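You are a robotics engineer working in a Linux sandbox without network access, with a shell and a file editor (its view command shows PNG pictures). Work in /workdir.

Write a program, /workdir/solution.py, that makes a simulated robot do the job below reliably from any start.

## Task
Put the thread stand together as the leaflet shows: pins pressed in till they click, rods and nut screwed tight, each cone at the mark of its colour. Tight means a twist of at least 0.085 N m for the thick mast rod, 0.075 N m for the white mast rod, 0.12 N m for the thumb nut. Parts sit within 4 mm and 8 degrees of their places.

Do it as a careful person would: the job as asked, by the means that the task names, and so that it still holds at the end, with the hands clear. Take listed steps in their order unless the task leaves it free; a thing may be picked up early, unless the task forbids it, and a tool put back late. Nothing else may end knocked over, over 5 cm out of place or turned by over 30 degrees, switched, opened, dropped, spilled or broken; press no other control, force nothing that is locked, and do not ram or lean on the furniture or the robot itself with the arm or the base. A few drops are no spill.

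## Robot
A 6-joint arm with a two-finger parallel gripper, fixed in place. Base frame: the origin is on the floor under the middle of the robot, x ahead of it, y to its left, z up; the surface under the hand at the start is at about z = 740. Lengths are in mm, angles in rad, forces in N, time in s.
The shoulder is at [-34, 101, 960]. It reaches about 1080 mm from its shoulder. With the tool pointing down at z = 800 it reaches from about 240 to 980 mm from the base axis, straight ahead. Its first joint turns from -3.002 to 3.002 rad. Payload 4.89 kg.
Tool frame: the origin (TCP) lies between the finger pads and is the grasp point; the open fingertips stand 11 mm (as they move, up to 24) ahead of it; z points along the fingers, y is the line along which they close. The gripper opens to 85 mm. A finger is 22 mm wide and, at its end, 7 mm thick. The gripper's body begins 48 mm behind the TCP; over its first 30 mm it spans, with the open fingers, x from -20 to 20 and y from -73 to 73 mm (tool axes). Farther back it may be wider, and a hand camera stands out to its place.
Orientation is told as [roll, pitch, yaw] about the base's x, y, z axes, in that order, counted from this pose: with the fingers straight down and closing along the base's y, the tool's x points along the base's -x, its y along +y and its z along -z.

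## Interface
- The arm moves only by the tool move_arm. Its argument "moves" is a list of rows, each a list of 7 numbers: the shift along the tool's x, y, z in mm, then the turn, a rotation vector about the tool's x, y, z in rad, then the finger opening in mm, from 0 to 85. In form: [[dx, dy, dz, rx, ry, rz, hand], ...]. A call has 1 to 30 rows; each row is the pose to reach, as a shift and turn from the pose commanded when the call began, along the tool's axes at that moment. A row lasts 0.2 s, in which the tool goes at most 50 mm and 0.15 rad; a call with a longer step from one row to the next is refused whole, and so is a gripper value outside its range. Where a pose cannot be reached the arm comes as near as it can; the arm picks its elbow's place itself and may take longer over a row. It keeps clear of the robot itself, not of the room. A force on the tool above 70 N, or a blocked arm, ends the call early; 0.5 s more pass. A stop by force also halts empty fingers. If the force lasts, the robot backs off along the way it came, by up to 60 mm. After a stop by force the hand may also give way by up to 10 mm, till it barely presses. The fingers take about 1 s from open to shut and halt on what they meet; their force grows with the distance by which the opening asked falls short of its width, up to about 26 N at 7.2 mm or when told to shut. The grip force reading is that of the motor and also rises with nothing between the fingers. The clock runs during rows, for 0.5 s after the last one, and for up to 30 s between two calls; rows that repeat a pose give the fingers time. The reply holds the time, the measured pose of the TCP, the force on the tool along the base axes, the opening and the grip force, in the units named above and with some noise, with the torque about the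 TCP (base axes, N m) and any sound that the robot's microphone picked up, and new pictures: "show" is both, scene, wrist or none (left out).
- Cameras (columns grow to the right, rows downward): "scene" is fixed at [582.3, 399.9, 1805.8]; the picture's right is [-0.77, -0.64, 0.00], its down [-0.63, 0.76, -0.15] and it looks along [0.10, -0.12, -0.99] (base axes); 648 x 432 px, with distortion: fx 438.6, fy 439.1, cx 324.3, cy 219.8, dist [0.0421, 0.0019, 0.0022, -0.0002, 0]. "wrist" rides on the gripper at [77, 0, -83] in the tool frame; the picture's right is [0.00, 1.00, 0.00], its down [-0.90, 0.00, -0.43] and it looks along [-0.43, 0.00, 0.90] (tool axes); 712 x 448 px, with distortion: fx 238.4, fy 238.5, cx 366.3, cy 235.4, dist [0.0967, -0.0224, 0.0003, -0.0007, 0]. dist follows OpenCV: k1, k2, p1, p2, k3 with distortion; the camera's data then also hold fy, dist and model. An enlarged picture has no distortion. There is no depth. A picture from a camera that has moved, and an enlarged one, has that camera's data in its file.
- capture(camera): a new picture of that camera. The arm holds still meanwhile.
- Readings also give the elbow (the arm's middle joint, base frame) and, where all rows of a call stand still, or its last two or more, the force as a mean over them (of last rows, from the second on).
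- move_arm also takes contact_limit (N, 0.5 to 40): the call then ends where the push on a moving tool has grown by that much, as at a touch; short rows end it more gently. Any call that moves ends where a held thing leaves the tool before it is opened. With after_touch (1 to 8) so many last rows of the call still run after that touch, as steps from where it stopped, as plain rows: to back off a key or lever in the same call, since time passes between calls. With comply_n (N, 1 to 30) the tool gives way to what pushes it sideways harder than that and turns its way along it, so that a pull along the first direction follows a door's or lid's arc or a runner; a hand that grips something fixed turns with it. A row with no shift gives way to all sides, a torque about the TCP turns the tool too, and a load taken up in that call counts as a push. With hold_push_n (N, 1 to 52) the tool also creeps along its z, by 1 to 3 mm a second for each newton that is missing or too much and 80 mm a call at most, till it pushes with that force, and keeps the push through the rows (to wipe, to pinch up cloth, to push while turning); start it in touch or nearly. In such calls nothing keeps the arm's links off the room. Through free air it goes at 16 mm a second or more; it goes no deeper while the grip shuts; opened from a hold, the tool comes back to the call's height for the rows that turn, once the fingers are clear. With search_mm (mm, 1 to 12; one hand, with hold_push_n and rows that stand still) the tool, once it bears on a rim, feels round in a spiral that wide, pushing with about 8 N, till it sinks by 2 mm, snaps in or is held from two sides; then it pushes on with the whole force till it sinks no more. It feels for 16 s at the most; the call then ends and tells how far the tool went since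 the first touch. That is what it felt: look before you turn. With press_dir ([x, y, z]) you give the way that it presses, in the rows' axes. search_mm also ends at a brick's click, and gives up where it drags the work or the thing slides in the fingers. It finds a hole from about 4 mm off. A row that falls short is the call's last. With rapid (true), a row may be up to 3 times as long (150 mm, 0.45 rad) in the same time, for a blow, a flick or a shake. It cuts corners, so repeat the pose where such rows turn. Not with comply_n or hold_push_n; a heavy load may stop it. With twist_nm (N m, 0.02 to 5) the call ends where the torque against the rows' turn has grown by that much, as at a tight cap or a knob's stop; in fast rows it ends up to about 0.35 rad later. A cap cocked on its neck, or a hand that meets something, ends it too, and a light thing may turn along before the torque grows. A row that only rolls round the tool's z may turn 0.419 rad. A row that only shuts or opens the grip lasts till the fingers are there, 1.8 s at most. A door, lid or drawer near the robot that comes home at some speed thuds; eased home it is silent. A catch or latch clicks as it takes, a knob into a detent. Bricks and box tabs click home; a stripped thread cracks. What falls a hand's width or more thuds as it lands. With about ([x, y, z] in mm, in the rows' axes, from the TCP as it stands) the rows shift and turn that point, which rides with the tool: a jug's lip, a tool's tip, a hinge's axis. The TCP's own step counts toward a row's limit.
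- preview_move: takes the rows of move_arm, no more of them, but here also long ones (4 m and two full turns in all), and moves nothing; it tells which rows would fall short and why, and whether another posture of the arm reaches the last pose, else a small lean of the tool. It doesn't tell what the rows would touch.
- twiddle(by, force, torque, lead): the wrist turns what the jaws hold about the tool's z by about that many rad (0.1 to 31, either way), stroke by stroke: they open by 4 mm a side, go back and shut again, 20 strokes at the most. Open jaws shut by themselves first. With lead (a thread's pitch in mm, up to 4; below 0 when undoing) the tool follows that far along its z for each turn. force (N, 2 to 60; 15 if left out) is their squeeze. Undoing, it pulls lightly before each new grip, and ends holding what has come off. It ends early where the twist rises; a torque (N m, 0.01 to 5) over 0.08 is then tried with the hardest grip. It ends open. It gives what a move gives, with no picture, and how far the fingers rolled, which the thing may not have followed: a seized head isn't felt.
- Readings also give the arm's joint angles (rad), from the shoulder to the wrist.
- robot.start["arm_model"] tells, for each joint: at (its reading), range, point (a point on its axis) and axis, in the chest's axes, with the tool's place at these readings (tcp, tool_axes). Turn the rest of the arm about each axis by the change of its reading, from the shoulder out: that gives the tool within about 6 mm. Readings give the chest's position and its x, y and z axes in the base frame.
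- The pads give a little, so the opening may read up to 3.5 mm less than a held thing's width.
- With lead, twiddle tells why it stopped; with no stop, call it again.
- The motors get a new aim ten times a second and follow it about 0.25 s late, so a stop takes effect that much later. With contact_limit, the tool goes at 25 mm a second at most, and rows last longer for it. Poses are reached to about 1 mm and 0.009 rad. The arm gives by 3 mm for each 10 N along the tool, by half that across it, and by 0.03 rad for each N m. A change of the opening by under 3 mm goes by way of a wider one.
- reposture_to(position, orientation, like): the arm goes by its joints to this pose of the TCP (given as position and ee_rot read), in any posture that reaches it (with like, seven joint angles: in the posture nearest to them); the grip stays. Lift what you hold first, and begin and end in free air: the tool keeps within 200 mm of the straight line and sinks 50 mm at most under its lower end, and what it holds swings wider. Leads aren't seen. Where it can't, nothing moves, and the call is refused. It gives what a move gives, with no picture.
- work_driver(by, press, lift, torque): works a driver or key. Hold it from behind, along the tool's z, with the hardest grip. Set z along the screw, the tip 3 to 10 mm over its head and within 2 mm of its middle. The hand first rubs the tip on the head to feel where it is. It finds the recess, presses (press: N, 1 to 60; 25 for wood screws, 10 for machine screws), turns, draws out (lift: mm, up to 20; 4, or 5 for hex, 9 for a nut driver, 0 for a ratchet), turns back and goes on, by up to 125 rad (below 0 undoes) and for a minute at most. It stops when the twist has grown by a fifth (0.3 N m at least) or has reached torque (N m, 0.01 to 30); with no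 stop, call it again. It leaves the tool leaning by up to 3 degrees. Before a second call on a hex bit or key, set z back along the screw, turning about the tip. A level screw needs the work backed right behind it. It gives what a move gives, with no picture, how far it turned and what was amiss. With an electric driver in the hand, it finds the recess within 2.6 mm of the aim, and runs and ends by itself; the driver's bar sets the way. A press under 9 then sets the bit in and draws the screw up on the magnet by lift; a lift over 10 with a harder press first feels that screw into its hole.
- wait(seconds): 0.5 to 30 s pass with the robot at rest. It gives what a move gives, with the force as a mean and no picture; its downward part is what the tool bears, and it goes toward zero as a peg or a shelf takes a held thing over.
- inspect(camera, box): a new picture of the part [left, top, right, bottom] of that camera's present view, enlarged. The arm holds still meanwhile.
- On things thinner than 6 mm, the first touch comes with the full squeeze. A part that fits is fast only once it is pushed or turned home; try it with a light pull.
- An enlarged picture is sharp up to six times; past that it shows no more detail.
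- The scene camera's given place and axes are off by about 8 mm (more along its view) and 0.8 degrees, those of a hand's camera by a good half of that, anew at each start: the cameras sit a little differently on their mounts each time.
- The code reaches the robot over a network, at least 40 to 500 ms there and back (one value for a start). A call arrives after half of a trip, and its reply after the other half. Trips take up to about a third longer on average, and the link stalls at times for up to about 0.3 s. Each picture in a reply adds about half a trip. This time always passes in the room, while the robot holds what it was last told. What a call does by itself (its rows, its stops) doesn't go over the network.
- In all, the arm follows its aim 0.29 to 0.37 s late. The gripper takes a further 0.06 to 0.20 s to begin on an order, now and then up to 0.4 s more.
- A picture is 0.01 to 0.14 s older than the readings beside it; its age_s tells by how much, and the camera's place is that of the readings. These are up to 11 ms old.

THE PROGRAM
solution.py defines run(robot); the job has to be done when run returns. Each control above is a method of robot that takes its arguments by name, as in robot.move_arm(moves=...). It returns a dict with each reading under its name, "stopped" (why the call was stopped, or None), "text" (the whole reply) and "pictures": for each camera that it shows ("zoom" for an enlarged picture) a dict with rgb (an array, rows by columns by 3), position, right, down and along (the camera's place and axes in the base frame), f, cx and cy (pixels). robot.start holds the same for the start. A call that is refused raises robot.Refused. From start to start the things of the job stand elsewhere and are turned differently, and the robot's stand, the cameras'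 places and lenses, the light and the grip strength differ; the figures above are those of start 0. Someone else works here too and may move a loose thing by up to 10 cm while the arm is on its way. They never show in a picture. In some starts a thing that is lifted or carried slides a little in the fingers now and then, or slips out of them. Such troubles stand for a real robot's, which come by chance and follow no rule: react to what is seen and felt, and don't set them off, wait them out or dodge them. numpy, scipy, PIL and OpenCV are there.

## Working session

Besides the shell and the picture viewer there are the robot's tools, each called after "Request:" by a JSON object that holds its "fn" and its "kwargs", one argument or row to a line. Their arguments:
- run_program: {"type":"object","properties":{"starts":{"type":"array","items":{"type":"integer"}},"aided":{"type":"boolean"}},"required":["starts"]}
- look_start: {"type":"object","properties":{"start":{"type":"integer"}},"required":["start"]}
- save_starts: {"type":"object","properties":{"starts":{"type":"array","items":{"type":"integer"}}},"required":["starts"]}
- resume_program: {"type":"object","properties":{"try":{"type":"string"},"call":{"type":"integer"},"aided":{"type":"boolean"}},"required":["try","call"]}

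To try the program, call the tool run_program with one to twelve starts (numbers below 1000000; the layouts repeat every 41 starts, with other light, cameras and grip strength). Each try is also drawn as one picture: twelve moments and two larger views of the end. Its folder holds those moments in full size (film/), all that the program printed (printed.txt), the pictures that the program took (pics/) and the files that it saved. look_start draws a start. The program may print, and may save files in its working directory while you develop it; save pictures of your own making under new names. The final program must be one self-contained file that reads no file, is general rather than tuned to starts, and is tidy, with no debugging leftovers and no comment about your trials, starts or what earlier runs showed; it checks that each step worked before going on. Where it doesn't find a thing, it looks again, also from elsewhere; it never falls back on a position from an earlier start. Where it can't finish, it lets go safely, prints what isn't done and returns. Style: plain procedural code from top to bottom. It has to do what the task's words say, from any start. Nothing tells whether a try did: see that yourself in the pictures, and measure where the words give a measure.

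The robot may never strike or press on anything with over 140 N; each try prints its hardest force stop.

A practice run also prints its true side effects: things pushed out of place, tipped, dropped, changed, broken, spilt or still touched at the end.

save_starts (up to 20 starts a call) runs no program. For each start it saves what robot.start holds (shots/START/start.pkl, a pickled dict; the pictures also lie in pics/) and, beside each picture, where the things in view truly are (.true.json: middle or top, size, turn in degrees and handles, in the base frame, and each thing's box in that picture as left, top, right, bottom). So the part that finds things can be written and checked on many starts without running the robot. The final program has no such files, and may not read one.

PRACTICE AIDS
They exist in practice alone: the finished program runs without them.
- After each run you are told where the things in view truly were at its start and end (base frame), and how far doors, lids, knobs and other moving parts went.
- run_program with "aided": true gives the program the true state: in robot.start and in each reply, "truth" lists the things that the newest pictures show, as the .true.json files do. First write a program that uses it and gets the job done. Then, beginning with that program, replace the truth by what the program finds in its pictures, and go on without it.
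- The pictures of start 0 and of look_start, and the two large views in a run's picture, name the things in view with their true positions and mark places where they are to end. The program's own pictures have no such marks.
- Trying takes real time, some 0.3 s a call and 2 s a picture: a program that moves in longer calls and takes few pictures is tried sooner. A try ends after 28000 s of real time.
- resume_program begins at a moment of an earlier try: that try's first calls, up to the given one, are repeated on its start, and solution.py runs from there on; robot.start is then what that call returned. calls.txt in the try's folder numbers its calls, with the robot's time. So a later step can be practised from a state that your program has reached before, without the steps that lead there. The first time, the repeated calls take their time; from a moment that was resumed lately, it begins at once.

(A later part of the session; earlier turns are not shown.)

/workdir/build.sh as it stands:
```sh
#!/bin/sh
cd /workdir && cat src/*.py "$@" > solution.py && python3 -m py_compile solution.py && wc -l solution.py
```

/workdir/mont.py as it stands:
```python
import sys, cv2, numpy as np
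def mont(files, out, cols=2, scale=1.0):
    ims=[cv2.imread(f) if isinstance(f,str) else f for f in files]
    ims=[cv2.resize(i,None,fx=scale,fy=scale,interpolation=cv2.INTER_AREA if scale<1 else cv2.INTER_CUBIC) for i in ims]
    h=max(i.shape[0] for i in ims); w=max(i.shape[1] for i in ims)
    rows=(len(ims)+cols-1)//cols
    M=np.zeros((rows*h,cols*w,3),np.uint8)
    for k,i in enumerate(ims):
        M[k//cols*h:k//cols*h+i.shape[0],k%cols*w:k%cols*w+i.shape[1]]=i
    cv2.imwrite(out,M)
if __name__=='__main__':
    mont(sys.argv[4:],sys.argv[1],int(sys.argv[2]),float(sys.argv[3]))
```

Request:
{"fn": "resume_program", "kwargs": {
  "try": "040_start949",
  "call": 181,
  "aided": true
}}

```text
start 949: the program ran to its end; ended at 433 s after 0 calls; force stops 0; side effects: ts pin0 is still touched; picture: runs/044_start949/film.png
truly, at the start (base frame, mm): thread stand base middle [188.0, -456.0, 754.0], turned 46.0 degrees; cone holder middle [481.0, -681.0, 758.0], turned 165.0 degrees; red thread cone middle [383.0, -767.0, 782.0], turned -87.0 degrees; cone holder middle [451.0, -832.0, 758.0], turned -41.0 degrees; green thread cone middle [256.0, -772.0, 782.0], turned 144.0 degrees; cone holder middle [302.0, -634.0, 758.0], turned -29.0 degrees; blue thread cone middle [492.0, -549.0, 782.0], turned 126.0 degrees; thread guide ring middle [-22.0, -562.0, 746.0], turned -50.0 degrees; spool pin middle [106.0, -665.0, 780.0], turned 146.0 degrees; spool pin middle [81.0, -702.0, 780.0], turned 146.0 degrees; spool pin middle [56.0, -740.0, 780.0], turned 146.0 degrees; thick mast rod middle [25.0, -785.0, 793.0], turned 146.0 degrees; white mast rod middle [-6.0, -831.0, 793.0], turned 146.0 degrees; thumb nut middle [-67.0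, -743.0, 748.0], turned -113.0 degrees; pink kit box right front ear middle [-194.0, -520.0, 741.0], turned to -0.0 degrees (shut 90.0, open 0.0); pink kit box right side middle [-295.0, -504.0, 741.0], turned to -0.0 degrees (shut 90.0, open 0.0)
truly, at the end (base frame, mm): thread stand base middle [188.0, -456.0, 754.0], turned 46.0 degrees; cone holder middle [481.0, -681.0, 758.0], turned 165.0 degrees; red thread cone middle [383.0, -767.0, 782.0], turned -87.0 degrees; cone holder middle [451.0, -832.0, 758.0], turned -41.0 degrees; green thread cone middle [256.0, -772.0, 782.0], turned 144.0 degrees; cone holder middle [302.0, -634.0, 758.0], turned -29.0 degrees; blue thread cone middle [492.0, -549.0, 782.0], turned 126.0 degrees; thread guide ring middle [-22.0, -562.0, 746.0], turned -50.0 degrees; spool pin middle [176.0, -508.0, 780.0], turned 155.0 degrees; spool pin middle [81.0, -702.0, 780.0], turned 146.0 degrees; spool pin middle [56.0, -739.0, 780.0], turned 146.0 degrees; thick mast rod middle [188.0, -456.0, 805.0], turned -132.0 degrees; white mast rod middle [-6.0, -830.0, 793.0], turned 146.0 degrees; thumb nut middle [-67.0, -743.0, 748.0], turned -113.0 degrees; pin block middle [50.0, -748.0, 750.0], turned 146.0 degrees; pink kit box inner wall middle [-159.0, -627.0, 741.0], turned to 0.0 degrees (shut 90.0, open 0.0)
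truly, parts that move: pink kit box right front ear turns from 90 (shut) to 0 (open) degrees: -0 at the start, -0 to -0 on the way, -0 at the end; pink kit box right side turns from 90 (shut) to 0 (open) degrees: -0 at the start, -0 to -0 on the way, -0 at the end; pink kit box inner wall turns from 90 (shut) to 0 (open) degrees: 0 at the start, 0 to 0 on the way, 0 at the end
['time_s: 432.5', 'position: [176.3, -508.0, 809.2]', 'ee_rot: [-0.003, 0.002, -1.578]', 'wrist_force: [-1.3, 1.7, 10.8]', 'mean force: [-1.41, 0.72, 11.38]', 'ft_torque: [0.05, 0.13, -0.03]', 'gripper_width: 8.1', 'grasp_force: 30.2', 'heard: snap']
['stopped', 'text', 'time_s', 'position', 'ee_rot', 'wrist_force', 'mean force', 'ft_torque', 'gripper_width', 'grasp_force', 'joint angles', 'elbow', "joints allow a turn about the tool's z of", 'chest position', 'chest axes', 'heard', 'truth', 'pictures', 'arm_model']
```

```bash
cd /workdir && ./build.sh && cmp solution.py tmp/final_041.py && echo restored
```

```text
2073 solution.py
restored
```

```bash
cd /workdir && cat > solution.py <<'EOF'
def run(robot):
    print([line for line in robot.start["text"].split("\n") if not line.startswith(("chest", "joint", "elbow"))])
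EOF
```

```text
(no output)
```

Request:
{"fn": "resume_program", "kwargs": {
  "try": "041_start2067",
  "call": 161,
  "aided": true
}}

```text
start 2067: the program ran to its end; ended at 420 s after 0 calls; force stops 0; side effects: ts pin0 is still touched; picture: runs/045_start2067/film.png
truly, at the start (base frame, mm): thread stand base middle [688.0, 353.0, 754.0], turned -107.0 degrees; cone holder middle [618.0, 642.0, 758.0], turned 162.0 degrees; red thread cone middle [823.0, 579.0, 782.0], turned -84.0 degrees; cone holder middle [904.0, 440.0, 758.0], turned 123.0 degrees; green thread cone middle [935.0, 586.0, 782.0], turned -141.0 degrees; cone holder middle [801.0, 492.0, 758.0], turned 21.0 degrees; blue thread cone middle [599.0, 528.0, 782.0], turned -79.0 degrees; thread guide ring middle [508.0, 103.0, 746.0], turned 109.0 degrees; spool pin middle [629.0, 188.0, 780.0], turned -101.0 degrees; spool pin middle [673.0, 179.0, 780.0], turned -101.0 degrees; spool pin middle [717.0, 170.0, 780.0], turned -101.0 degrees; thick mast rod middle [771.0, 159.0, 793.0], turned -101.0 degrees; white mast rod middle [825.0, 148.0, 793.0], turned -101.0 degrees; thumb nut middle [759.0, 75.0, 748.0], turned -131.0 degrees
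truly, at the end (base frame, mm): thread stand base middle [739.0, 357.0, 754.0], turned -109.0 degrees; cone holder middle [618.0, 642.0, 758.0], turned 162.0 degrees; red thread cone middle [823.0, 579.0, 782.0], turned -84.0 degrees; cone holder middle [904.0, 440.0, 758.0], turned 123.0 degrees; green thread cone middle [935.0, 586.0, 782.0], turned -141.0 degrees; cone holder middle [801.0, 492.0, 758.0], turned 21.0 degrees; blue thread cone middle [599.0, 528.0, 782.0], turned -79.0 degrees; spool pin middle [729.0, 408.0, 781.0], turned -139.0 degrees; spool pin middle [673.0, 179.0, 780.0], turned -101.0 degrees; spool pin middle [717.0, 170.0, 780.0], turned -101.0 degrees; thick mast rod middle [739.0, 357.0, 805.0], turned -16.0 degrees; white mast rod middle [825.0, 148.0, 793.0], turned -101.0 degrees; thumb nut middle [759.0, 75.0, 748.0], turned -131.0 degrees; pin block middle [727.0, 168.0, 750.0], turned -101.0 degrees; thread stand leaflet middle [1072.0, 276.0, 873.0], turned -99.0 degrees
['time_s: 420.4', 'position: [727.4, 408.7, 808.5]', 'ee_rot: [0.002, -0.009, -0.564]', 'wrist_force: [-0.6, 0.0, 7.9]', 'mean force: [-0.08, 0.38, 8.72]', 'ft_torque: [-0.02, -0.05, 0.0]', 'gripper_width: 7.5', 'grasp_force: 30.7', 'heard: snap']
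```

```bash
cd /workdir && ./build.sh && cmp solution.py tmp/final_041.py && echo restored; grep -h -A3 "> press_held_pin" runs/03[0-9]_*/trace.txt runs/040*/trace.txt | grep "\. move [12][0-9] " | grep -c snap;  grep -h -A3 "> press_held_pin" runs/03[0-9]_*/trace.txt runs/040*/trace.txt | grep "\. move [12][0-9] " | grep -vc snap; grep -h "snap" runs/0[23][0-9]_*/trace.txt | grep -v "\. move [12][0-9] " | cut -c1-200 | head -20
```

```text
2073 solution.py
restored
103
1
```

```bash
cd /workdir && cat pic.py; ls runs/041_start2062/pics | grep -c png; ls runs/041_start2062/pics | grep png | tail -62 | tr '\n' ' '; echo; grep -n "insp\|capt" runs/041_start2062/calls.txt | tail -62 | awk '{printf "%s:%s  ", $2,substr($4,1,1)}'
```

```text
import glob,sys
from mont import mont
d=sys.argv[1]; d=d if '_' in d else sorted(glob.glob(f'runs/{d}_*'))[0].split('/')[1]
f=[x for x in sorted(glob.glob(f'runs/{d}/pics/*.png'),key=lambda x:int(x.split('/')[-1].split('_')[0])) if not x.split('/')[-1].startswith('000')]
import cv2,numpy as np
ims=[]
for i in sys.argv[2:]:
    im=cv2.imread(f[int(i)-1]); im=np.clip((im/255.)**0.75*280,0,255).astype(np.uint8); cv2.putText(im,i,(5,20),0,0.7,(0,255,255),2); ims.append(im)
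mont(ims,'tmp/a.png',2 if len(ims)<=4 else 3,1.0 if len(ims)<=4 else 0.75)
135
438_zoom.png 444_zoom.png 445_zoom.png 446_zoom.png 456_zoom.png 459_wrist.png 460_zoom.png 466_zoom.png 467_zoom.png 468_zoom.png 478_zoom.png 481_wrist.png 482_zoom.png 489_zoom.png 490_zoom.png 491_zoom.png 501_zoom.png 504_wrist.png 505_zoom.png 511_zoom.png 512_zoom.png 513_zoom.png 545_zoom.png 679_zoom.png 680_zoom.png 683_wrist.png 684_zoom.png 686_zoom.png 693_zoom.png 694_zoom.png 695_zoom.png 710_zoom.png 712_zoom.png 713_zoom.png 717_zoom.png 718_zoom.png 719_zoom.png 720_zoom.png 721_zoom.png 722_zoom.png 723_zoom.png 724_zoom.png 725_zoom.png 728_zoom.png 730_zoom.png 732_zoom.png 735_zoom.png 737_zoom.png 739_zoom.png 744_wrist.png 745_zoom.png 750_zoom.png 751_zoom.png 752_zoom.png 767_zoom.png 773_wrist.png 774_zoom.png 777_zoom.png 783_zoom.png 784_zoom.png 785_zoom.png 814_zoom.png 
973.1:i  974.1:i  998.7:i  1004.1:c  1004.8:i  1025.6:i  1026.6:i  1027.5:i  1052.2:i  1057.2:c  1057.8:i  1075.5:i  1076.5:i  1077.3:i  1144.0:i  1469.3:i  1470.4:i  1476.9:c  1477.5:i  1482.7:i  1499.5:i  1500.5:i  1501.8:i  1533.1:i  1536.5:i  1537.6:i  1546.7:i  1547.3:i  1548.0:i  1548.6:i  1549.3:i  1549.9:i  1550.6:i  1551.3:i  1552.0:i  1561.4:i  1567.0:i  1572.7:i  1605.5:i  1611.1:i  1616.7:i  1632.5:c  1633.1:i  1642.3:i  1643.4:i  1644.7:i  1676.6:i  1688.5:c  1689.1:i  1694.2:i  1710.4:i  1711.5:i  1712.4:i  1773.3:i  2218.5:i  2219.7:i  2222.2:i  2223.4:i  2224.0:i  2224.8:i  2225.5:i  2226.3:i  
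```

View /workdir/runs/041_start2071/film.png

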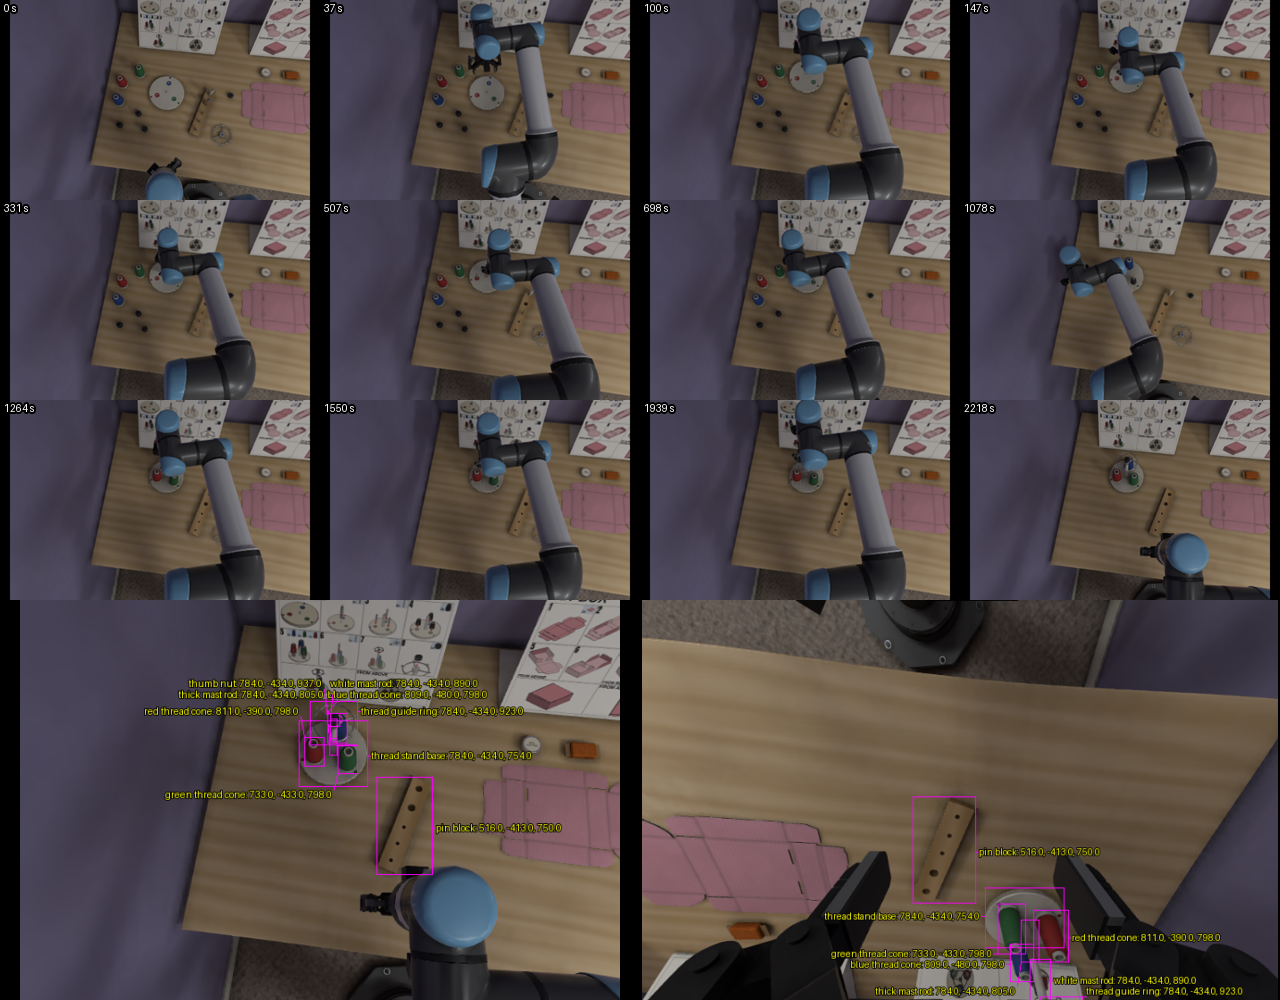

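```bash
cd /workdir && python3 - <<'EOF'
import cv2,numpy as np
from mont import mont
d='runs/041_start2062/pics/'
ims=[]
for n in ['694_zoom','695_zoom','710_zoom','713_zoom','745_zoom','767_zoom']:
    im=cv2.imread(d+n+'.png'); im=np.clip((im/255.)**0.75*280,0,255).astype(np.uint8); cv2.putText(im,n,(5,20),0,0.7,(0,255,255),2); ims.append(im)
mont(ims,'tmp/a.png',3,0.75)
EOF
```

```text
(no output)
```

View /workdir/tmp/a.png

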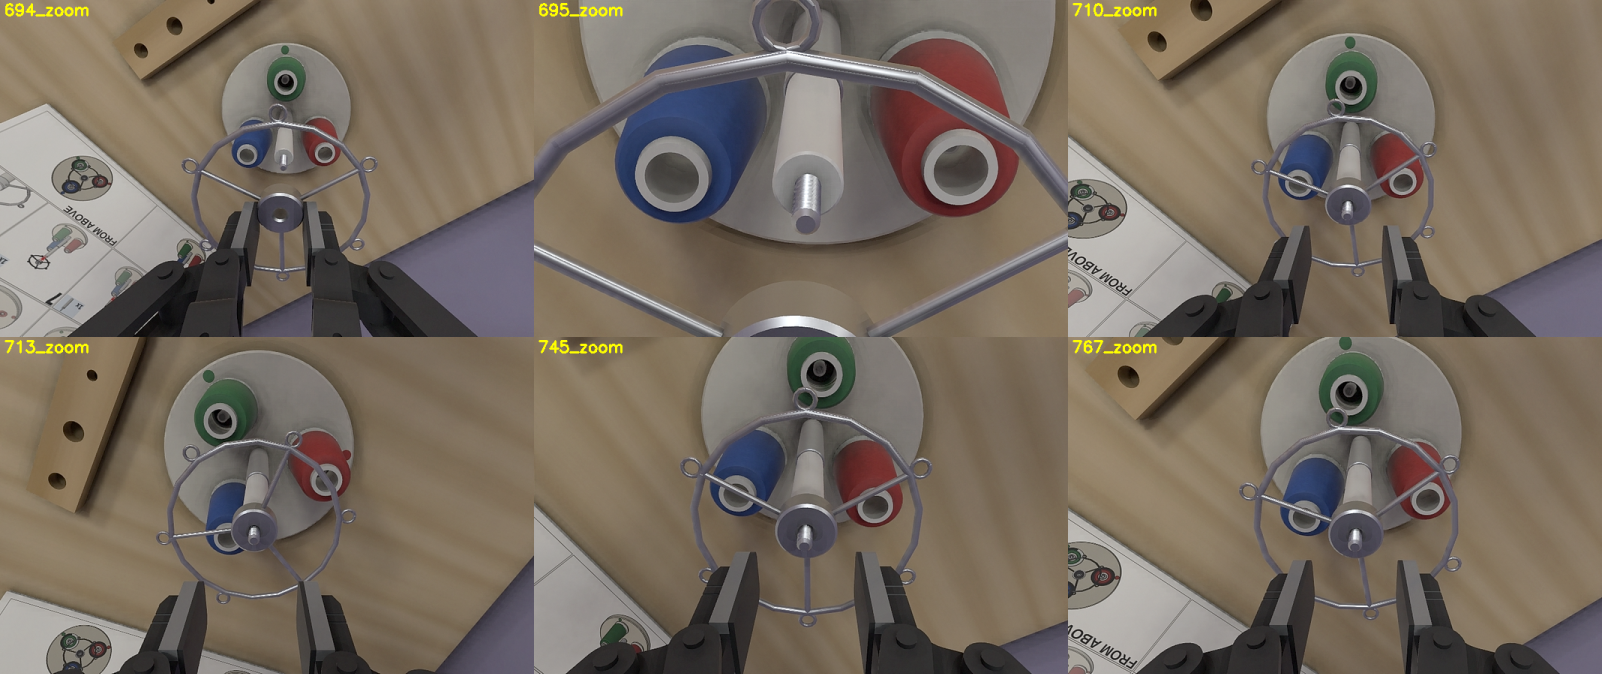

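```bash
cd /workdir && cmp solution.py tmp/final_041.py && echo unchanged
```

```text
unchanged
```

Request:
{"fn": "run_program", "kwargs": {
  "starts": [2074,2075,2076,2077,2078,2079,2080,2081,2082,2083,2084,2085]
}}

```text
start 2074: the program ran to its end; ended at 1878 s after 848 calls; force stops 0; side effects: none; picture: runs/046_start2074/film.png
truly, at the start (base frame, mm): thread stand base middle [360.0, 602.0, 754.0], turned -56.0 degrees; cone holder middle [189.0, 664.0, 758.0], turned 72.0 degrees; red thread cone middle [318.0, 903.0, 782.0], turned -29.0 degrees; cone holder middle [353.0, 778.0, 758.0], turned 98.0 degrees; green thread cone middle [265.0, 784.0, 782.0], turned -45.0 degrees; cone holder middle [155.0, 562.0, 758.0], turned -154.0 degrees; blue thread cone middle [30.0, 678.0, 782.0], turned -83.0 degrees; thread guide ring middle [341.0, 369.0, 746.0], turned -90.0 degrees; spool pin middle [456.0, 418.0, 780.0], turned -53.0 degrees; spool pin middle [492.0, 445.0, 780.0], turned -53.0 degrees; spool pin middle [528.0, 472.0, 780.0], turned -53.0 degrees; thick mast rod middle [572.0, 505.0, 793.0], turned -53.0 degrees; white mast rod middle [616.0, 538.0, 793.0], turned -53.0 degrees; thumb nut middle [609.0, 401.0, 748.0], turned -48.0 degrees; pin block middle [536.0, 478.0, 750.0], turned -53.0 degrees; pink kit box inner wall middle [605.0, 281.0, 741.0], turned to 0.0 degrees (shut 90.0, open 0.0)
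truly, at the end (base frame, mm): thread stand base middle [450.0, 643.0, 754.0], turned -57.0 degrees; red thread cone middle [404.0, 666.0, 798.0], turned -81.0 degrees; green thread cone middle [452.0, 591.0, 798.0], turned -63.0 degrees; blue thread cone middle [494.0, 671.0, 798.0], turned -114.0 degrees; thread guide ring middle [450.0, 642.0, 923.0], turned -25.0 degrees; thick mast rod middle [450.0, 643.0, 805.0], turned 31.0 degrees; white mast rod middle [450.0, 643.0, 890.0], turned 38.0 degrees; thumb nut middle [450.0, 643.0, 937.0], turned -9.0 degrees; pin block middle [536.0, 478.0, 750.0], turned -53.0 degrees; pink kit box right front ear middle [555.0, 180.0, 741.0], turned to -0.0 degrees (shut 90.0, open 0.0); pink kit box inner wall middle [605.0, 281.0, 741.0], turned to 0.0 degrees (shut 90.0, open 0.0)
truly, parts that move: pink kit box inner wall turns from 90 (shut) to 0 (open) degrees: 0 at the start, 0 to 0 on the way, 0 at the end; pink kit box right back ear turns from 90 (shut) to 0 (open) degrees: 0 at the start, 0 to 0 on the way, 0 at the end; pink kit box right lid wing turns from 90 (shut) to 0 (open) degrees: 0 at the start, 0 to 0 on the way, 0 at the end; pink kit box right front ear turns from 90 (shut) to 0 (open) degrees: -0 at the start, -0 to -0 on the way, -0 at the end; pink kit box right side turns from 90 (shut) to 0 (open) degrees: -0 at the start, -0 to -0 on the way, -0 at the end; pink kit box wall top turns from 90 (shut) to 0 (open) degrees: -0 at the start, -0 to -0 on the way, -0 at the end
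Trying again: the base had to be found anew.
Trying again: the blue cone slipped out of the fingers.
Trying again: the green cone slipped out of the fingers.
The thread stand is assembled.

start 2075: the program ran to its end; ended at 1902 s after 971 calls; force stops 0; side effects: none; picture: runs/046_start2075/film.png
truly, at the start (base frame, mm): thread stand base middle [710.0, 263.0, 754.0], turned -107.0 degrees; cone holder middle [537.0, 364.0, 758.0], turned 88.0 degrees; red thread cone middle [745.0, 551.0, 782.0], turned 22.0 degrees; cone holder middle [791.0, 472.0, 758.0], turned 5.0 degrees; green thread cone middle [881.0, 354.0, 782.0], turned -107.0 degrees; cone holder middle [576.0, 430.0, 758.0], turned -85.0 degrees; blue thread cone middle [654.0, 524.0, 782.0], turned -31.0 degrees; thread guide ring middle [519.0, -15.0, 746.0], turned 59.0 degrees; spool pin middle [553.0, 135.0, 780.0], turned -110.0 degrees; spool pin middle [596.0, 119.0, 780.0], turned -110.0 degrees; spool pin middle [638.0, 104.0, 780.0], turned -110.0 degrees; thick mast rod middle [690.0, 85.0, 793.0], turned -110.0 degrees; white mast rod middle [741.0, 66.0, 793.0], turned -110.0 degrees; thumb nut middle [789.0, 19.0, 748.0], turned -142.0 degrees; pin block middle [647.0, 100.0, 750.0], turned -110.0 degrees
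truly, at the end (base frame, mm): thread stand base middle [710.0, 263.0, 754.0], turned -107.0 degrees; red thread cone middle [700.0, 313.0, 798.0], turned 57.0 degrees; green thread cone middle [672.0, 228.0, 798.0], turned -114.0 degrees; blue thread cone middle [759.0, 248.0, 798.0], turned -54.0 degrees; thread guide ring middle [710.0, 263.0, 923.0], turned 161.0 degrees; spool pin middle [699.0, 313.0, 780.0], turned -147.0 degrees; thick mast rod middle [710.0, 263.0, 805.0], turned -25.0 degrees; white mast rod middle [710.0, 263.0, 890.0], turned -24.0 degrees; thumb nut middle [710.0, 263.0, 937.0], turned 107.0 degrees; pin block middle [647.0, 101.0, 750.0], turned -110.0 degrees; pink kit box right front ear middle [555.0, -159.0, 741.0], turned to -0.0 degrees (shut 90.0, open 0.0)
truly, parts that move: pink kit box right front ear turns from 90 (shut) to 0 (open) degrees: -0 at the start, -0 to -0 on the way, -0 at the end; pink kit box inner wall turns from 90 (shut) to 0 (open) degrees: 0 at the start, 0 to 0 on the way, 0 at the end
The thread stand is assembled.

start 2076: the program ran to its end; ended at 1601 s after 713 calls; force stops 0; side effects: none; picture: runs/046_start2076/film.png
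truly, at the start (base frame, mm): thread stand base middle [757.0, 300.0, 754.0], turned -116.0 degrees; cone holder middle [970.0, 500.0, 758.0], turned -175.0 degrees; red thread cone middle [806.0, 592.0, 782.0], turned -50.0 degrees; cone holder middle [548.0, 530.0, 758.0], turned -130.0 degrees; green thread cone middle [923.0, 407.0, 782.0], turned -98.0 degrees; cone holder middle [869.0, 469.0, 758.0], turned 162.0 degrees; blue thread cone middle [732.0, 513.0, 782.0], turned -102.0 degrees; thread guide ring middle [896.0, -63.0, 746.0], turned -44.0 degrees; spool pin middle [540.0, 200.0, 780.0], turned -116.0 degrees; spool pin middle [580.0, 180.0, 780.0], turned -116.0 degrees; thick mast rod middle [671.0, 137.0, 793.0], turned -116.0 degrees; white mast rod middle [720.0, 113.0, 793.0], turned -116.0 degrees; thumb nut middle [810.0, 61.0, 748.0], turned -73.0 degrees
truly, at the end (base frame, mm): thread stand base middle [756.0, 300.0, 754.0], turned -116.0 degrees; red thread cone middle [752.0, 353.0, 798.0], turned -14.0 degrees; green thread cone middle [712.0, 271.0, 798.0], turned -105.0 degrees; blue thread cone middle [802.0, 277.0, 798.0], turned -119.0 degrees; thread guide ring middle [756.0, 301.0, 923.0], turned 34.0 degrees; spool pin middle [753.0, 352.0, 781.0], turned -61.0 degrees; spool pin middle [803.0, 277.0, 781.0], turned -115.0 degrees; thick mast rod middle [756.0, 300.0, 805.0], turned -33.0 degrees; white mast rod middle [756.0, 300.0, 890.0], turned -44.0 degrees; thumb nut middle [756.0, 300.0, 937.0], turned -33.0 degrees; pin block middle [630.0, 157.0, 750.0], turned -116.0 degrees; pink kit box right front ear middle [590.0, -123.0, 741.0], turned to -0.0 degrees (shut 90.0, open 0.0)
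truly, parts that move: pink kit box right side turns from 90 (shut) to 0 (open) degrees: -0 at the start, -0 to -0 on the way, -0 at the end; pink kit box right front ear turns from 90 (shut) to 0 (open) degrees: -0 at the start, -0 to -0 on the way, -0 at the end; pink kit box right back ear turns from 90 (shut) to 0 (open) degrees: 0 at the start, 0 to 0 on the way, 0 at the end; pink kit box inner wall turns from 90 (shut) to 0 (open) degrees: 0 at the start, 0 to 0 on the way, 0 at the end; pink kit box wall top turns from 90 (shut) to 0 (open) degrees: -0 at the start, -0 to -0 on the way, -0 at the end; pink kit box front wall turns from 90 (shut) to 0 (open) degrees: -0 at the start, -0 to -0 on the way, -0 at the end; pink kit box left front ear turns from 90 (shut) to 0 (open) degrees: -0 at the start, -0 to -0 on the way, -0 at the end
The thread stand is assembled.

start 2077: the program ran to its end; ended at 2044 s after 981 calls; force stops 0; side effects: none; picture: runs/046_start2077/film.png
truly, at the start (base frame, mm): thread stand base middle [693.0, 423.0, 754.0], turned -102.0 degrees; cone holder middle [764.0, 683.0, 758.0], turned -40.0 degrees; red thread cone middle [921.0, 643.0, 782.0], turned 47.0 degrees; cone holder middle [600.0, 663.0, 758.0], turned 34.0 degrees; green thread cone middle [842.0, 565.0, 782.0], turned -58.0 degrees; cone holder middle [794.0, 615.0, 758.0], turned -130.0 degrees; blue thread cone middle [571.0, 569.0, 782.0], turned 30.0 degrees; thread guide ring middle [883.0, 74.0, 746.0], turned 115.0 degrees; spool pin middle [591.0, 204.0, 780.0], turned -85.0 degrees; spool pin middle [636.0, 208.0, 780.0], turned -85.0 degrees; spool pin middle [681.0, 211.0, 780.0], turned -85.0 degrees; thick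 mast rod middle [736.0, 216.0, 793.0], turned -85.0 degrees; white mast rod middle [790.0, 220.0, 793.0], turned -85.0 degrees; thumb nut middle [837.0, 185.0, 748.0], turned -71.0 degrees; pink kit box inner wall middle [662.0, 18.0, 741.0], turned to 0.0 degrees (shut 90.0, open 0.0); pink kit box wall top middle [658.0, -8.0, 741.0], turned to -0.0 degrees (shut 90.0, open 0.0)
truly, at the end (base frame, mm): thread stand base middle [693.0, 423.0, 754.0], turned -102.0 degrees; red thread cone middle [678.0, 472.0, 798.0], turned -176.0 degrees; cone holder middle [677.0, 472.0, 774.0], turned 68.0 degrees; green thread cone middle [658.0, 384.0, 798.0], turned -78.0 degrees; blue thread cone middle [744.0, 411.0, 798.0], turned 14.0 degrees; thread guide ring middle [693.0, 422.0, 923.0], turned 166.0 degrees; spool pin middle [677.0, 472.0, 780.0], turned -19.0 degrees; thick mast rod middle [693.0, 423.0, 805.0], turned -93.0 degrees; white mast rod middle [693.0, 423.0, 890.0], turned -86.0 degrees; thumb nut middle [693.0, 423.0, 937.0], turned 11.0 degrees; pin block middle [690.0, 212.0, 750.0], turned -85.0 degrees; pink kit box right front ear middle [555.0, -17.0, 741.0], turned to -0.0 degrees (shut 90.0, open 0.0); pink kit box inner wall middle [662.0, 18.0, 741.0], turned to 0.0 degrees (shut 90.0, open 0.0)
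truly, parts that move: pink kit box inner wall turns from 90 (shut) to 0 (open) degrees: 0 at the start, 0 to 0 on the way, 0 at the end; pink kit box wall top turns from 90 (shut) to 0 (open) degrees: -0 at the start, -0 to -0 on the way, -0 at the end; pink kit box right front ear turns from 90 (shut) to 0 (open) degrees: -0 at the start, -0 to -0 on the way, -0 at the end; pink kit box right side turns from 90 (shut) to 0 (open) degrees: -0 at the start, -0 to -0 on the way, -0 at the end; pink kit box left front ear turns from 90 (shut) to 0 (open) degrees: -0 at the start, -0 to -0 on the way, -0 at the end
Trying again: the green cone was in the way.
The thread stand is assembled.

start 2078: the program ran to its end; ended at 2357 s after 1087 calls; force stops 0; side effects: none; picture: runs/046_start2078/film.png
truly, at the start (base frame, mm): thread stand base middle [706.0, 439.0, 754.0], turned -95.0 degrees; cone holder middle [823.0, 570.0, 758.0], turned -43.0 degrees; red thread cone middle [754.0, 651.0, 782.0], turned 177.0 degrees; cone holder middle [631.0, 646.0, 758.0], turned -17.0 degrees; green thread cone middle [875.0, 529.0, 782.0], turned 35.0 degrees; cone holder middle [911.0, 597.0, 758.0], turned 44.0 degrees; blue thread cone middle [500.0, 598.0, 782.0], turned 106.0 degrees; thread guide ring middle [480.0, 186.0, 746.0], turned -120.0 degrees; spool pin middle [645.0, 281.0, 780.0], turned -119.0 degrees; spool pin middle [684.0, 259.0, 780.0], turned -119.0 degrees; spool pin middle [724.0, 237.0, 780.0], turned -119.0 degrees; thick mast rod middle [772.0, 211.0, 793.0], turned -119.0 degrees; white mast rod middle [820.0, 184.0, 793.0], turned -119.0 degrees; thumb nut middle [607.0, 159.0, 748.0], turned -91.0 degrees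; pin block middle [732.0, 232.0, 750.0], turned -119.0 degrees; pink kit box inner wall middle [662.0, 18.0, 741.0], turned to 0.0 degrees (shut 90.0, open 0.0)
truly, at the end (base frame, mm): thread stand base middle [705.0, 439.0, 754.0], turned -95.0 degrees; red thread cone middle [684.0, 487.0, 798.0], turned 125.0 degrees; green thread cone middle [676.0, 397.0, 798.0], turned 22.0 degrees; cone holder middle [684.0, 487.0, 774.0], turned 101.0 degrees; blue thread cone middle [758.0, 436.0, 798.0], turned 85.0 degrees; thread guide ring middle [705.0, 440.0, 923.0], turned -65.0 degrees; spool pin middle [684.0, 486.0, 780.0], turned -158.0 degrees; thick mast rod middle [705.0, 439.0, 805.0], turned -32.0 degrees; white mast rod middle [705.0, 439.0, 890.0], turned -29.0 degrees; thumb nut middle [705.0, 439.0, 937.0], turned -57.0 degrees; pink kit box right front ear middle [555.0, -17.0, 741.0], turned to -0.0 degrees (shut 90.0, open 0.0); pin block middle [732.0, 233.0, 750.0], turned -119.0 degrees; pink kit box inner wall middle [662.0, 18.0, 741.0], turned to 0.0 degrees (shut 90.0, open 0.0)
truly, parts that move: pink kit box inner wall turns from 90 (shut) to 0 (open) degrees: 0 at the start, 0 to 0 on the way, 0 at the end; pink kit box right front ear turns from 90 (shut) to 0 (open) degrees: -0 at the start, -0 to -0 on the way, -0 at the end
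Trying again: the green cone was in the way.
The thread stand is assembled.

start 2079: the program ran to its end; ended at 1834 s after 845 calls; force stops 0; side effects: none; picture: runs/046_start2079/film.png
truly, at the start (base frame, mm): thread stand base middle [565.0, 491.0, 754.0], turned 25.0 degrees; cone holder middle [579.0, 716.0, 758.0], turned 98.0 degrees; red thread cone middle [820.0, 563.0, 782.0], turned -61.0 degrees; cone holder middle [751.0, 535.0, 758.0], turned 143.0 degrees; green thread cone middle [854.0, 642.0, 782.0], turned -41.0 degrees; cone holder middle [755.0, 461.0, 758.0], turned -134.0 degrees; blue thread cone middle [679.0, 656.0, 782.0], turned -98.0 degrees; thread guide ring middle [582.0, 132.0, 746.0], turned -92.0 degrees; spool pin middle [671.0, 261.0, 780.0], turned -119.0 degrees; spool pin middle [711.0, 239.0, 780.0], turned -119.0 degrees; spool pin middle [750.0, 218.0, 780.0], turned -119.0 degrees; thick mast rod middle [799.0, 191.0, 793.0], turned -119.0 degrees; white mast rod middle [847.0, 165.0, 793.0], turned -119.0 degrees; thumb nut middle [685.0, 185.0, 748.0], turned -115.0 degrees; pin block middle [759.0, 213.0, 750.0], turned -119.0 degrees; pink kit box inner wall middle [662.0, 18.0, 741.0], turned to 0.0 degrees (shut 90.0, open 0.0)
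truly, at the end (base frame, mm): thread stand base middle [564.0, 491.0, 754.0], turned 25.0 degrees; cone holder middle [542.0, 538.0, 774.0], turned 140.0 degrees; red thread cone middle [534.0, 449.0, 798.0], turned -58.0 degrees; green thread cone middle [617.0, 487.0, 798.0], turned -72.0 degrees; blue thread cone middle [542.0, 538.0, 798.0], turned -59.0 degrees; thread guide ring middle [565.0, 491.0, 923.0], turned -65.0 degrees; spool pin middle [543.0, 538.0, 780.0], turned -56.0 degrees; thick mast rod middle [564.0, 491.0, 805.0], turned -21.0 degrees; white mast rod middle [564.0, 491.0, 890.0], turned -18.0 degrees; thumb nut middle [564.0, 491.0, 937.0], turned -126.0 degrees
truly, parts that move: pink kit box inner wall turns from 90 (shut) to 0 (open) degrees: 0 at the start, 0 to 0 on the way, 0 at the end; pink kit box right front ear turns from 90 (shut) to 0 (open) degrees: -0 at the start, -0 to -0 on the way, -0 at the end; pink kit box right side turns from 90 (shut) to 0 (open) degrees: -0 at the start, -0 to -0 on the way, -0 at the end; pink kit box left front ear turns from 90 (shut) to 0 (open) degrees: -0 at the start, -0 to -0 on the way, -0 at the end
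The thread stand is assembled.

start 2080: the program ran to its end; ended at 1702 s after 752 calls; force stops 0; side effects: none; picture: runs/046_start2080/film.png
truly, at the start (base frame, mm): thread stand base middle [303.0, 663.0, 754.0], turned -52.0 degrees; cone holder middle [63.0, 796.0, 758.0], turned -16.0 degrees; red thread cone middle [224.0, 880.0, 782.0], turned -63.0 degrees; cone holder middle [125.0, 874.0, 758.0], turned 130.0 degrees; green thread cone middle [331.0, 841.0, 782.0], turned 162.0 degrees; cone holder middle [350.0, 949.0, 758.0], turned -138.0 degrees; blue thread cone middle [32.0, 678.0, 782.0], turned -176.0 degrees; thread guide ring middle [390.0, 347.0, 746.0], turned -54.0 degrees; spool pin middle [326.0, 454.0, 780.0], turned -70.0 degrees; spool pin middle [369.0, 470.0, 780.0], turned -70.0 degrees; spool pin middle [411.0, 485.0, 780.0], turned -70.0 degrees; thick mast rod middle [462.0, 505.0, 793.0], turned -70.0 degrees; white mast rod middle [514.0, 524.0, 793.0], turned -70.0 degrees; thumb nut middle [610.0, 577.0, 748.0], turned -43.0 degrees; pin block middle [420.0, 489.0, 750.0], turned -70.0 degrees; pink kit box right front ear middle [505.0, 230.0, 741.0], turned to -0.0 degrees (shut 90.0, open 0.0)
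truly, at the end (base frame, mm): thread stand base middle [222.0, 653.0, 754.0], turned -54.0 degrees; cone holder middle [175.0, 675.0, 774.0], turned -87.0 degrees; red thread cone middle [175.0, 675.0, 798.0], turned -15.0 degrees; green thread cone middle [228.0, 601.0, 798.0], turned 160.0 degrees; blue thread cone middle [264.0, 684.0, 798.0], turned 165.0 degrees; thread guide ring middle [222.0, 653.0, 923.0], turned -24.0 degrees; spool pin middle [175.0, 674.0, 780.0], turned -97.0 degrees; thick mast rod middle [222.0, 653.0, 805.0], turned 26.0 degrees; white mast rod middle [222.0, 653.0, 890.0], turned 28.0 degrees; thumb nut middle [222.0, 653.0, 937.0], turned 171.0 degrees; pin block middle [420.0, 489.0, 750.0], turned -70.0 degrees
truly, parts that move: pink kit box right front ear turns from 90 (shut) to 0 (open) degrees: -0 at the start, -0 to -0 on the way, -0 at the end; pink kit box right side turns from 90 (shut) to 0 (open) degrees: -0 at the start, -0 to -0 on the way, -0 at the end; pink kit box inner wall turns from 90 (shut) to 0 (open) degrees: 0 at the start, 0 to 0 on the way, 0 at the end; pink kit box left front ear turns from 90 (shut) to 0 (open) degrees: -0 at the start, -0 to -0 on the way, -0 at the end
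Trying again: the base had to be found anew.
The thread stand is assembled.

start 2081: the program ran to its end; ended at 1539 s after 724 calls; force stops 0; side effects: none; picture: runs/046_start2081/film.png
truly, at the start (base frame, mm): thread stand base middle [318.0, 640.0, 754.0], turned -54.0 degrees; cone holder middle [59.0, 727.0, 758.0], turned 65.0 degrees; red thread cone middle [263.0, 875.0, 782.0], turned 138.0 degrees; cone holder middle [141.0, 720.0, 758.0], turned 157.0 degrees; green thread cone middle [351.0, 873.0, 782.0], turned -44.0 degrees; cone holder middle [195.0, 447.0, 758.0], turned 96.0 degrees; blue thread cone middle [179.0, 820.0, 782.0], turned 12.0 degrees; thread guide ring middle [399.0, 383.0, 746.0], turned -49.0 degrees; spool pin middle [314.0, 472.0, 780.0], turned -67.0 degrees; spool pin middle [356.0, 490.0, 780.0], turned -67.0 degrees; spool pin middle [397.0, 507.0, 780.0], turned -67.0 degrees; thick mast rod middle [448.0, 529.0, 793.0], turned -67.0 degrees; white mast rod middle [498.0, 551.0, 793.0], turned -67.0 degrees; thumb nut middle [591.0, 575.0, 748.0], turned 180.0 degrees; pin block middle [406.0, 511.0, 750.0], turned -67.0 degrees; pink kit box inner wall middle [555.0, 331.0, 741.0], turned to 0.0 degrees (shut 90.0, open 0.0)
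truly, at the end (base frame, mm): thread stand base middle [319.0, 639.0, 754.0], turned -54.0 degrees; red thread cone middle [271.0, 661.0, 798.0], turned 80.0 degrees; green thread cone middle [325.0, 588.0, 798.0], turned -51.0 degrees; blue thread cone middle [362.0, 670.0, 798.0], turned 1.0 degrees; thread guide ring middle [319.0, 640.0, 923.0], turned -25.0 degrees; thick mast rod middle [319.0, 639.0, 805.0], turned 18.0 degrees; white mast rod middle [319.0, 639.0, 890.0], turned -101.0 degrees; thumb nut middle [319.0, 639.0, 937.0], turned -149.0 degrees; pin block middle [405.0, 510.0, 750.0], turned -67.0 degrees; pink kit box right front ear middle [505.0, 230.0, 741.0], turned to -0.0 degrees (shut 90.0, open 0.0)
truly, parts that move: pink kit box inner wall turns from 90 (shut) to 0 (open) degrees: 0 at the start, 0 to 0 on the way, 0 at the end; pink kit box right front ear turns from 90 (shut) to 0 (open) degrees: -0 at the start, -0 to -0 on the way, -0 at the end; pink kit box right side turns from 90 (shut) to 0 (open) degrees: -0 at the start, -0 to -0 on the way, -0 at the end; pink kit box left front ear turns from 90 (shut) to 0 (open) degrees: -0 at the start, -0 to -0 on the way, -0 at the end
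The thread stand is assembled.

start 2082: the program ran to its end; ended at 1697 s after 783 calls; force stops 0; side effects: none; picture: runs/046_start2082/film.png
truly, at the start (base frame, mm): thread stand base middle [550.0, -234.0, 754.0], turned -99.0 degrees; cone holder middle [1058.0, -346.0, 758.0], turned -90.0 degrees; red thread cone middle [772.0, -220.0, 782.0], turned -146.0 degrees; cone holder middle [812.0, -320.0, 758.0], turned 21.0 degrees; green thread cone middle [956.0, -358.0, 782.0], turned 5.0 degrees; cone holder middle [731.0, -327.0, 758.0], turned -129.0 degrees; blue thread cone middle [889.0, -181.0, 782.0], turned 52.0 degrees; thread guide ring middle [352.0, -408.0, 746.0], turned -100.0 degrees; spool pin middle [512.0, -401.0, 780.0], turned -143.0 degrees; spool pin middle [540.0, -437.0, 780.0], turned -143.0 degrees; spool pin middle [567.0, -473.0, 780.0], turned -143.0 degrees; thick mast rod middle [600.0, -517.0, 793.0], turned -143.0 degrees; white mast rod middle [633.0, -560.0, 793.0], turned -143.0 degrees; thumb nut middle [484.0, -573.0, 748.0], turned -132.0 degrees
truly, at the end (base frame, mm): thread stand base middle [550.0, -233.0, 754.0], turned -99.0 degrees; cone holder middle [602.0, -242.0, 774.0], turned 49.0 degrees; red thread cone middle [532.0, -184.0, 798.0], turned -158.0 degrees; cone holder middle [517.0, -274.0, 774.0], turned -42.0 degrees; green thread cone middle [517.0, -274.0, 798.0], turned -74.0 degrees; cone holder middle [532.0, -184.0, 774.0], turned -105.0 degrees; blue thread cone middle [602.0, -242.0, 798.0], turned 36.0 degrees; thread guide ring middle [550.0, -233.0, 923.0], turned -70.0 degrees; spool pin middle [517.0, -274.0, 780.0], turned -178.0 degrees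; thick mast rod middle [550.0, -233.0, 805.0], turned -59.0 degrees; white mast rod middle [550.0, -233.0, 890.0], turned -58.0 degrees; thumb nut middle [550.0, -233.0, 937.0], turned -99.0 degrees; pin block middle [573.0, -481.0, 750.0], turned -143.0 degrees
truly, parts that move: pink kit box inner wall turns from 90 (shut) to 0 (open) degrees: 0 at the start, 0 to 0 on the way, 0 at the end; pink kit box right front ear turns from 90 (shut) to 0 (open) degrees: -0 at the start, -0 to -0 on the way, -0 at the end
Trying again: the holder is not where it was seen.
Trying again: the green cone was in the way.
The thread stand is assembled.

start 2083: the program ran to its end; ended at 2115 s after 1100 calls; force stops 0; side effects: none; picture: runs/046_start2083/film.png
truly, at the start (base frame, mm): thread stand base middle [678.0, 298.0, 754.0], turned -99.0 degrees; cone holder middle [518.0, 370.0, 758.0], turned -48.0 degrees; red thread cone middle [661.0, 583.0, 782.0], turned 90.0 degrees; cone holder middle [795.0, 399.0, 758.0], turned -129.0 degrees; green thread cone middle [865.0, 514.0, 782.0], turned 137.0 degrees; cone holder middle [765.0, 528.0, 758.0], turned 53.0 degrees; blue thread cone middle [516.0, 495.0, 782.0], turned -78.0 degrees; thread guide ring middle [550.0, 33.0, 746.0], turned -107.0 degrees; spool pin middle [487.0, 188.0, 780.0], turned -118.0 degrees; spool pin middle [526.0, 167.0, 780.0], turned -118.0 degrees; spool pin middle [566.0, 146.0, 780.0], turned -118.0 degrees; thick mast rod middle [615.0, 120.0, 793.0], turned -118.0 degrees; white mast rod middle [664.0, 95.0, 793.0], turned -118.0 degrees; thumb nut middle [839.0, 61.0, 748.0], turned -26.0 degrees; pin block middle [575.0, 141.0, 750.0],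 turned -118.0 degrees; pink kit box right front ear middle [520.0, -123.0, 741.0], turned to -0.0 degrees (shut 90.0, open 0.0)
truly, at the end (base frame, mm): thread stand base middle [678.0, 298.0, 754.0], turned -99.0 degrees; cone holder middle [660.0, 346.0, 774.0], turned -110.0 degrees; red thread cone middle [660.0, 346.0, 798.0], turned 24.0 degrees; green thread cone middle [645.0, 258.0, 798.0], turned 128.0 degrees; blue thread cone middle [730.0, 290.0, 798.0], turned -102.0 degrees; thread guide ring middle [678.0, 298.0, 923.0], turned -70.0 degrees; spool pin middle [659.0, 346.0, 780.0], turned -153.0 degrees; thick mast rod middle [678.0, 298.0, 805.0], turned -32.0 degrees; white mast rod middle [678.0, 298.0, 890.0], turned -29.0 degrees; thumb nut middle [678.0, 298.0, 937.0], turned 5.0 degrees; pin block middle [575.0, 141.0, 750.0], turned -118.0 degrees; pink kit box right front ear middle [520.0, -123.0, 741.0], turned to -0.0 degrees (shut 90.0, open 0.0); pink kit box inner wall middle [626.0, -88.0, 741.0], turned to 0.0 degrees (shut 90.0, open 0.0)
truly, parts that move: pink kit box right front ear turns from 90 (shut) to 0 (open) degrees: -0 at the start, -0 to -0 on the way, -0 at the end; pink kit box inner wall turns from 90 (shut) to 0 (open) degrees: 0 at the start, 0 to 0 on the way, 0 at the end; pink kit box left front ear turns from 90 (shut) to 0 (open) degrees: -0 at the start, -0 to -0 on the way, -0 at the end
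The thread stand is assembled.

start 2084: the program ran to its end; ended at 1853 s after 800 calls; force stops 0; side effects: none; picture: runs/046_start2084/film.png
truly, at the start (base frame, mm): thread stand base middle [316.0, 637.0, 754.0], turned -67.0 degrees; cone holder middle [257.0, 798.0, 758.0], turned -22.0 degrees; red thread cone middle [331.0, 984.0, 782.0], turned -119.0 degrees; cone holder middle [153.0, 622.0, 758.0], turned -5.0 degrees; green thread cone middle [323.0, 874.0, 782.0], turned -28.0 degrees; cone holder middle [95.0, 662.0, 758.0], turned -56.0 degrees; blue thread cone middle [105.0, 852.0, 782.0], turned 19.0 degrees; thread guide ring middle [381.0, 336.0, 746.0], turned 122.0 degrees; spool pin middle [353.0, 473.0, 780.0], turned -54.0 degrees; spool pin middle [389.0, 500.0, 780.0], turned -54.0 degrees; spool pin middle [426.0, 526.0, 780.0], turned -54.0 degrees; thick mast rod middle [470.0, 559.0, 793.0], turned -54.0 degrees; white mast rod middle [515.0, 591.0, 793.0], turned -54.0 degrees; thumb nut middle [641.0, 520.0, 748.0], turned -51.0 degrees; pin block middle [434.0, 532.0, 750.0], turned -54.0 degrees
truly, at the end (base frame, mm): thread stand base middle [316.0, 637.0, 754.0], turned -68.0 degrees; red thread cone middle [274.0, 670.0, 798.0], turned 175.0 degrees; green thread cone middle [309.0, 586.0, 798.0], turned -38.0 degrees; cone holder middle [309.0, 586.0, 774.0], turned -77.0 degrees; blue thread cone middle [364.0, 658.0, 798.0], turned -4.0 degrees; thread guide ring middle [317.0, 637.0, 923.0], turned -159.0 degrees; spool pin middle [275.0, 669.0, 780.0], turned -8.0 degrees; thick mast rod middle [316.0, 637.0, 805.0], turned 29.0 degrees; white mast rod middle [316.0, 637.0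, 890.0], turned -15.0 degrees; thumb nut middle [316.0, 637.0, 937.0], turned 16.0 degrees; pin block middle [434.0, 532.0, 750.0], turned -54.0 degrees; pink kit box right front ear middle [505.0, 230.0, 741.0], turned to -0.0 degrees (shut 90.0, open 0.0)
truly, parts that move: pink kit box right side turns from 90 (shut) to 0 (open) degrees: -0 at the start, -0 to -0 on the way, -0 at the end; pink kit box right front ear turns from 90 (shut) to 0 (open) degrees: -0 at the start, -0 to -0 on the way, -0 at the end; pink kit box inner wall turns from 90 (shut) to 0 (open) degrees: 0 at the start, 0 to 0 on the way, 0 at the end; pink kit box wall top turns from 90 (shut) to 0 (open) degrees: -0 at the start, -0 to -0 on the way, -0 at the end; pink kit box left front ear turns from 90 (shut) to 0 (open) degrees: -0 at the start, -0 to -0 on the way, -0 at the end; pink kit box left side turns from 90 (shut) to 0 (open) degrees: -0 at the start, -0 to -0 on the way, -0 at the end
Trying again: the nut is not where it was seen.
The thread stand is assembled.

start 2085: the program ran to its end; ended at 1802 s after 780 calls; force stops 0; side effects: none; picture: runs/046_start2085/film.png
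truly, at the start (base frame, mm): thread stand base middle [603.0, -173.0, 754.0], turned -90.0 degrees; cone holder middle [910.0, -295.0, 758.0], turned 124.0 degrees; red thread cone middle [1024.0, -252.0, 782.0], turned 72.0 degrees; cone holder middle [861.0, -39.0, 758.0], turned 24.0 degrees; green thread cone middle [826.0, -310.0, 782.0], turned -125.0 degrees; cone holder middle [753.0, -116.0, 758.0], turned -2.0 degrees; blue thread cone middle [886.0, -161.0, 782.0], turned -69.0 degrees; thread guide ring middle [408.0, -303.0, 746.0], turned -62.0 degrees; spool pin middle [547.0, -339.0, 780.0], turned -151.0 degrees; spool pin middle [568.0, -379.0, 780.0], turned -151.0 degrees; spool pin middle [590.0, -418.0, 780.0], turned -151.0 degrees; thick mast rod middle [616.0, -466.0, 793.0], turned -151.0 degrees; white mast rod middle [643.0, -515.0, 793.0], turned -151.0 degrees; thumb nut middle [645.0, -590.0, 748.0], turned -148.0 degrees
truly, at the end (base frame, mm): thread stand base middle [604.0, -174.0, 754.0], turned -91.0 degrees; cone holder middle [655.0, -175.0, 774.0], turned 127.0 degrees; red thread cone middle [578.0, -130.0, 798.0], turned 65.0 degrees; cone holder middle [577.0, -218.0, 774.0], turned -51.0 degrees; green thread cone middle [577.0, -219.0, 798.0], turned -180.0 degrees; cone holder middle [578.0, -129.0, 774.0], turned -5.0 degrees; blue thread cone middle [655.0, -175.0, 798.0], turned -78.0 degrees; thread guide ring middle [604.0, -174.0, 923.0], turned -61.0 degrees; spool pin middle [577.0, -218.0, 780.0], turned 176.0 degrees; thick mast rod middle [604.0, -174.0, 805.0], turned -102.0 degrees; white mast rod middle [604.0, -174.0, 890.0], turned -62.0 degrees; thumb nut middle [604.0, -174.0, 937.0], turned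 -118.0 degrees; pin block middle [594.0, -427.0, 750.0], turned -151.0 degrees
truly, parts that move: pink kit box inner wall turns from 90 (shut) to 0 (open) degrees: 0 at the start, 0 to 0 on the way, 0 at the end; pink kit box right front ear turns from 90 (shut) to 0 (open) degrees: -0 at the start, -0 to -0 on the way, -0 at the end; pink kit box left front ear turns from 90 (shut) to 0 (open) degrees: -0 at the start, -0 to -0 on the way, -0 at the end
The thread stand is assembled.
```

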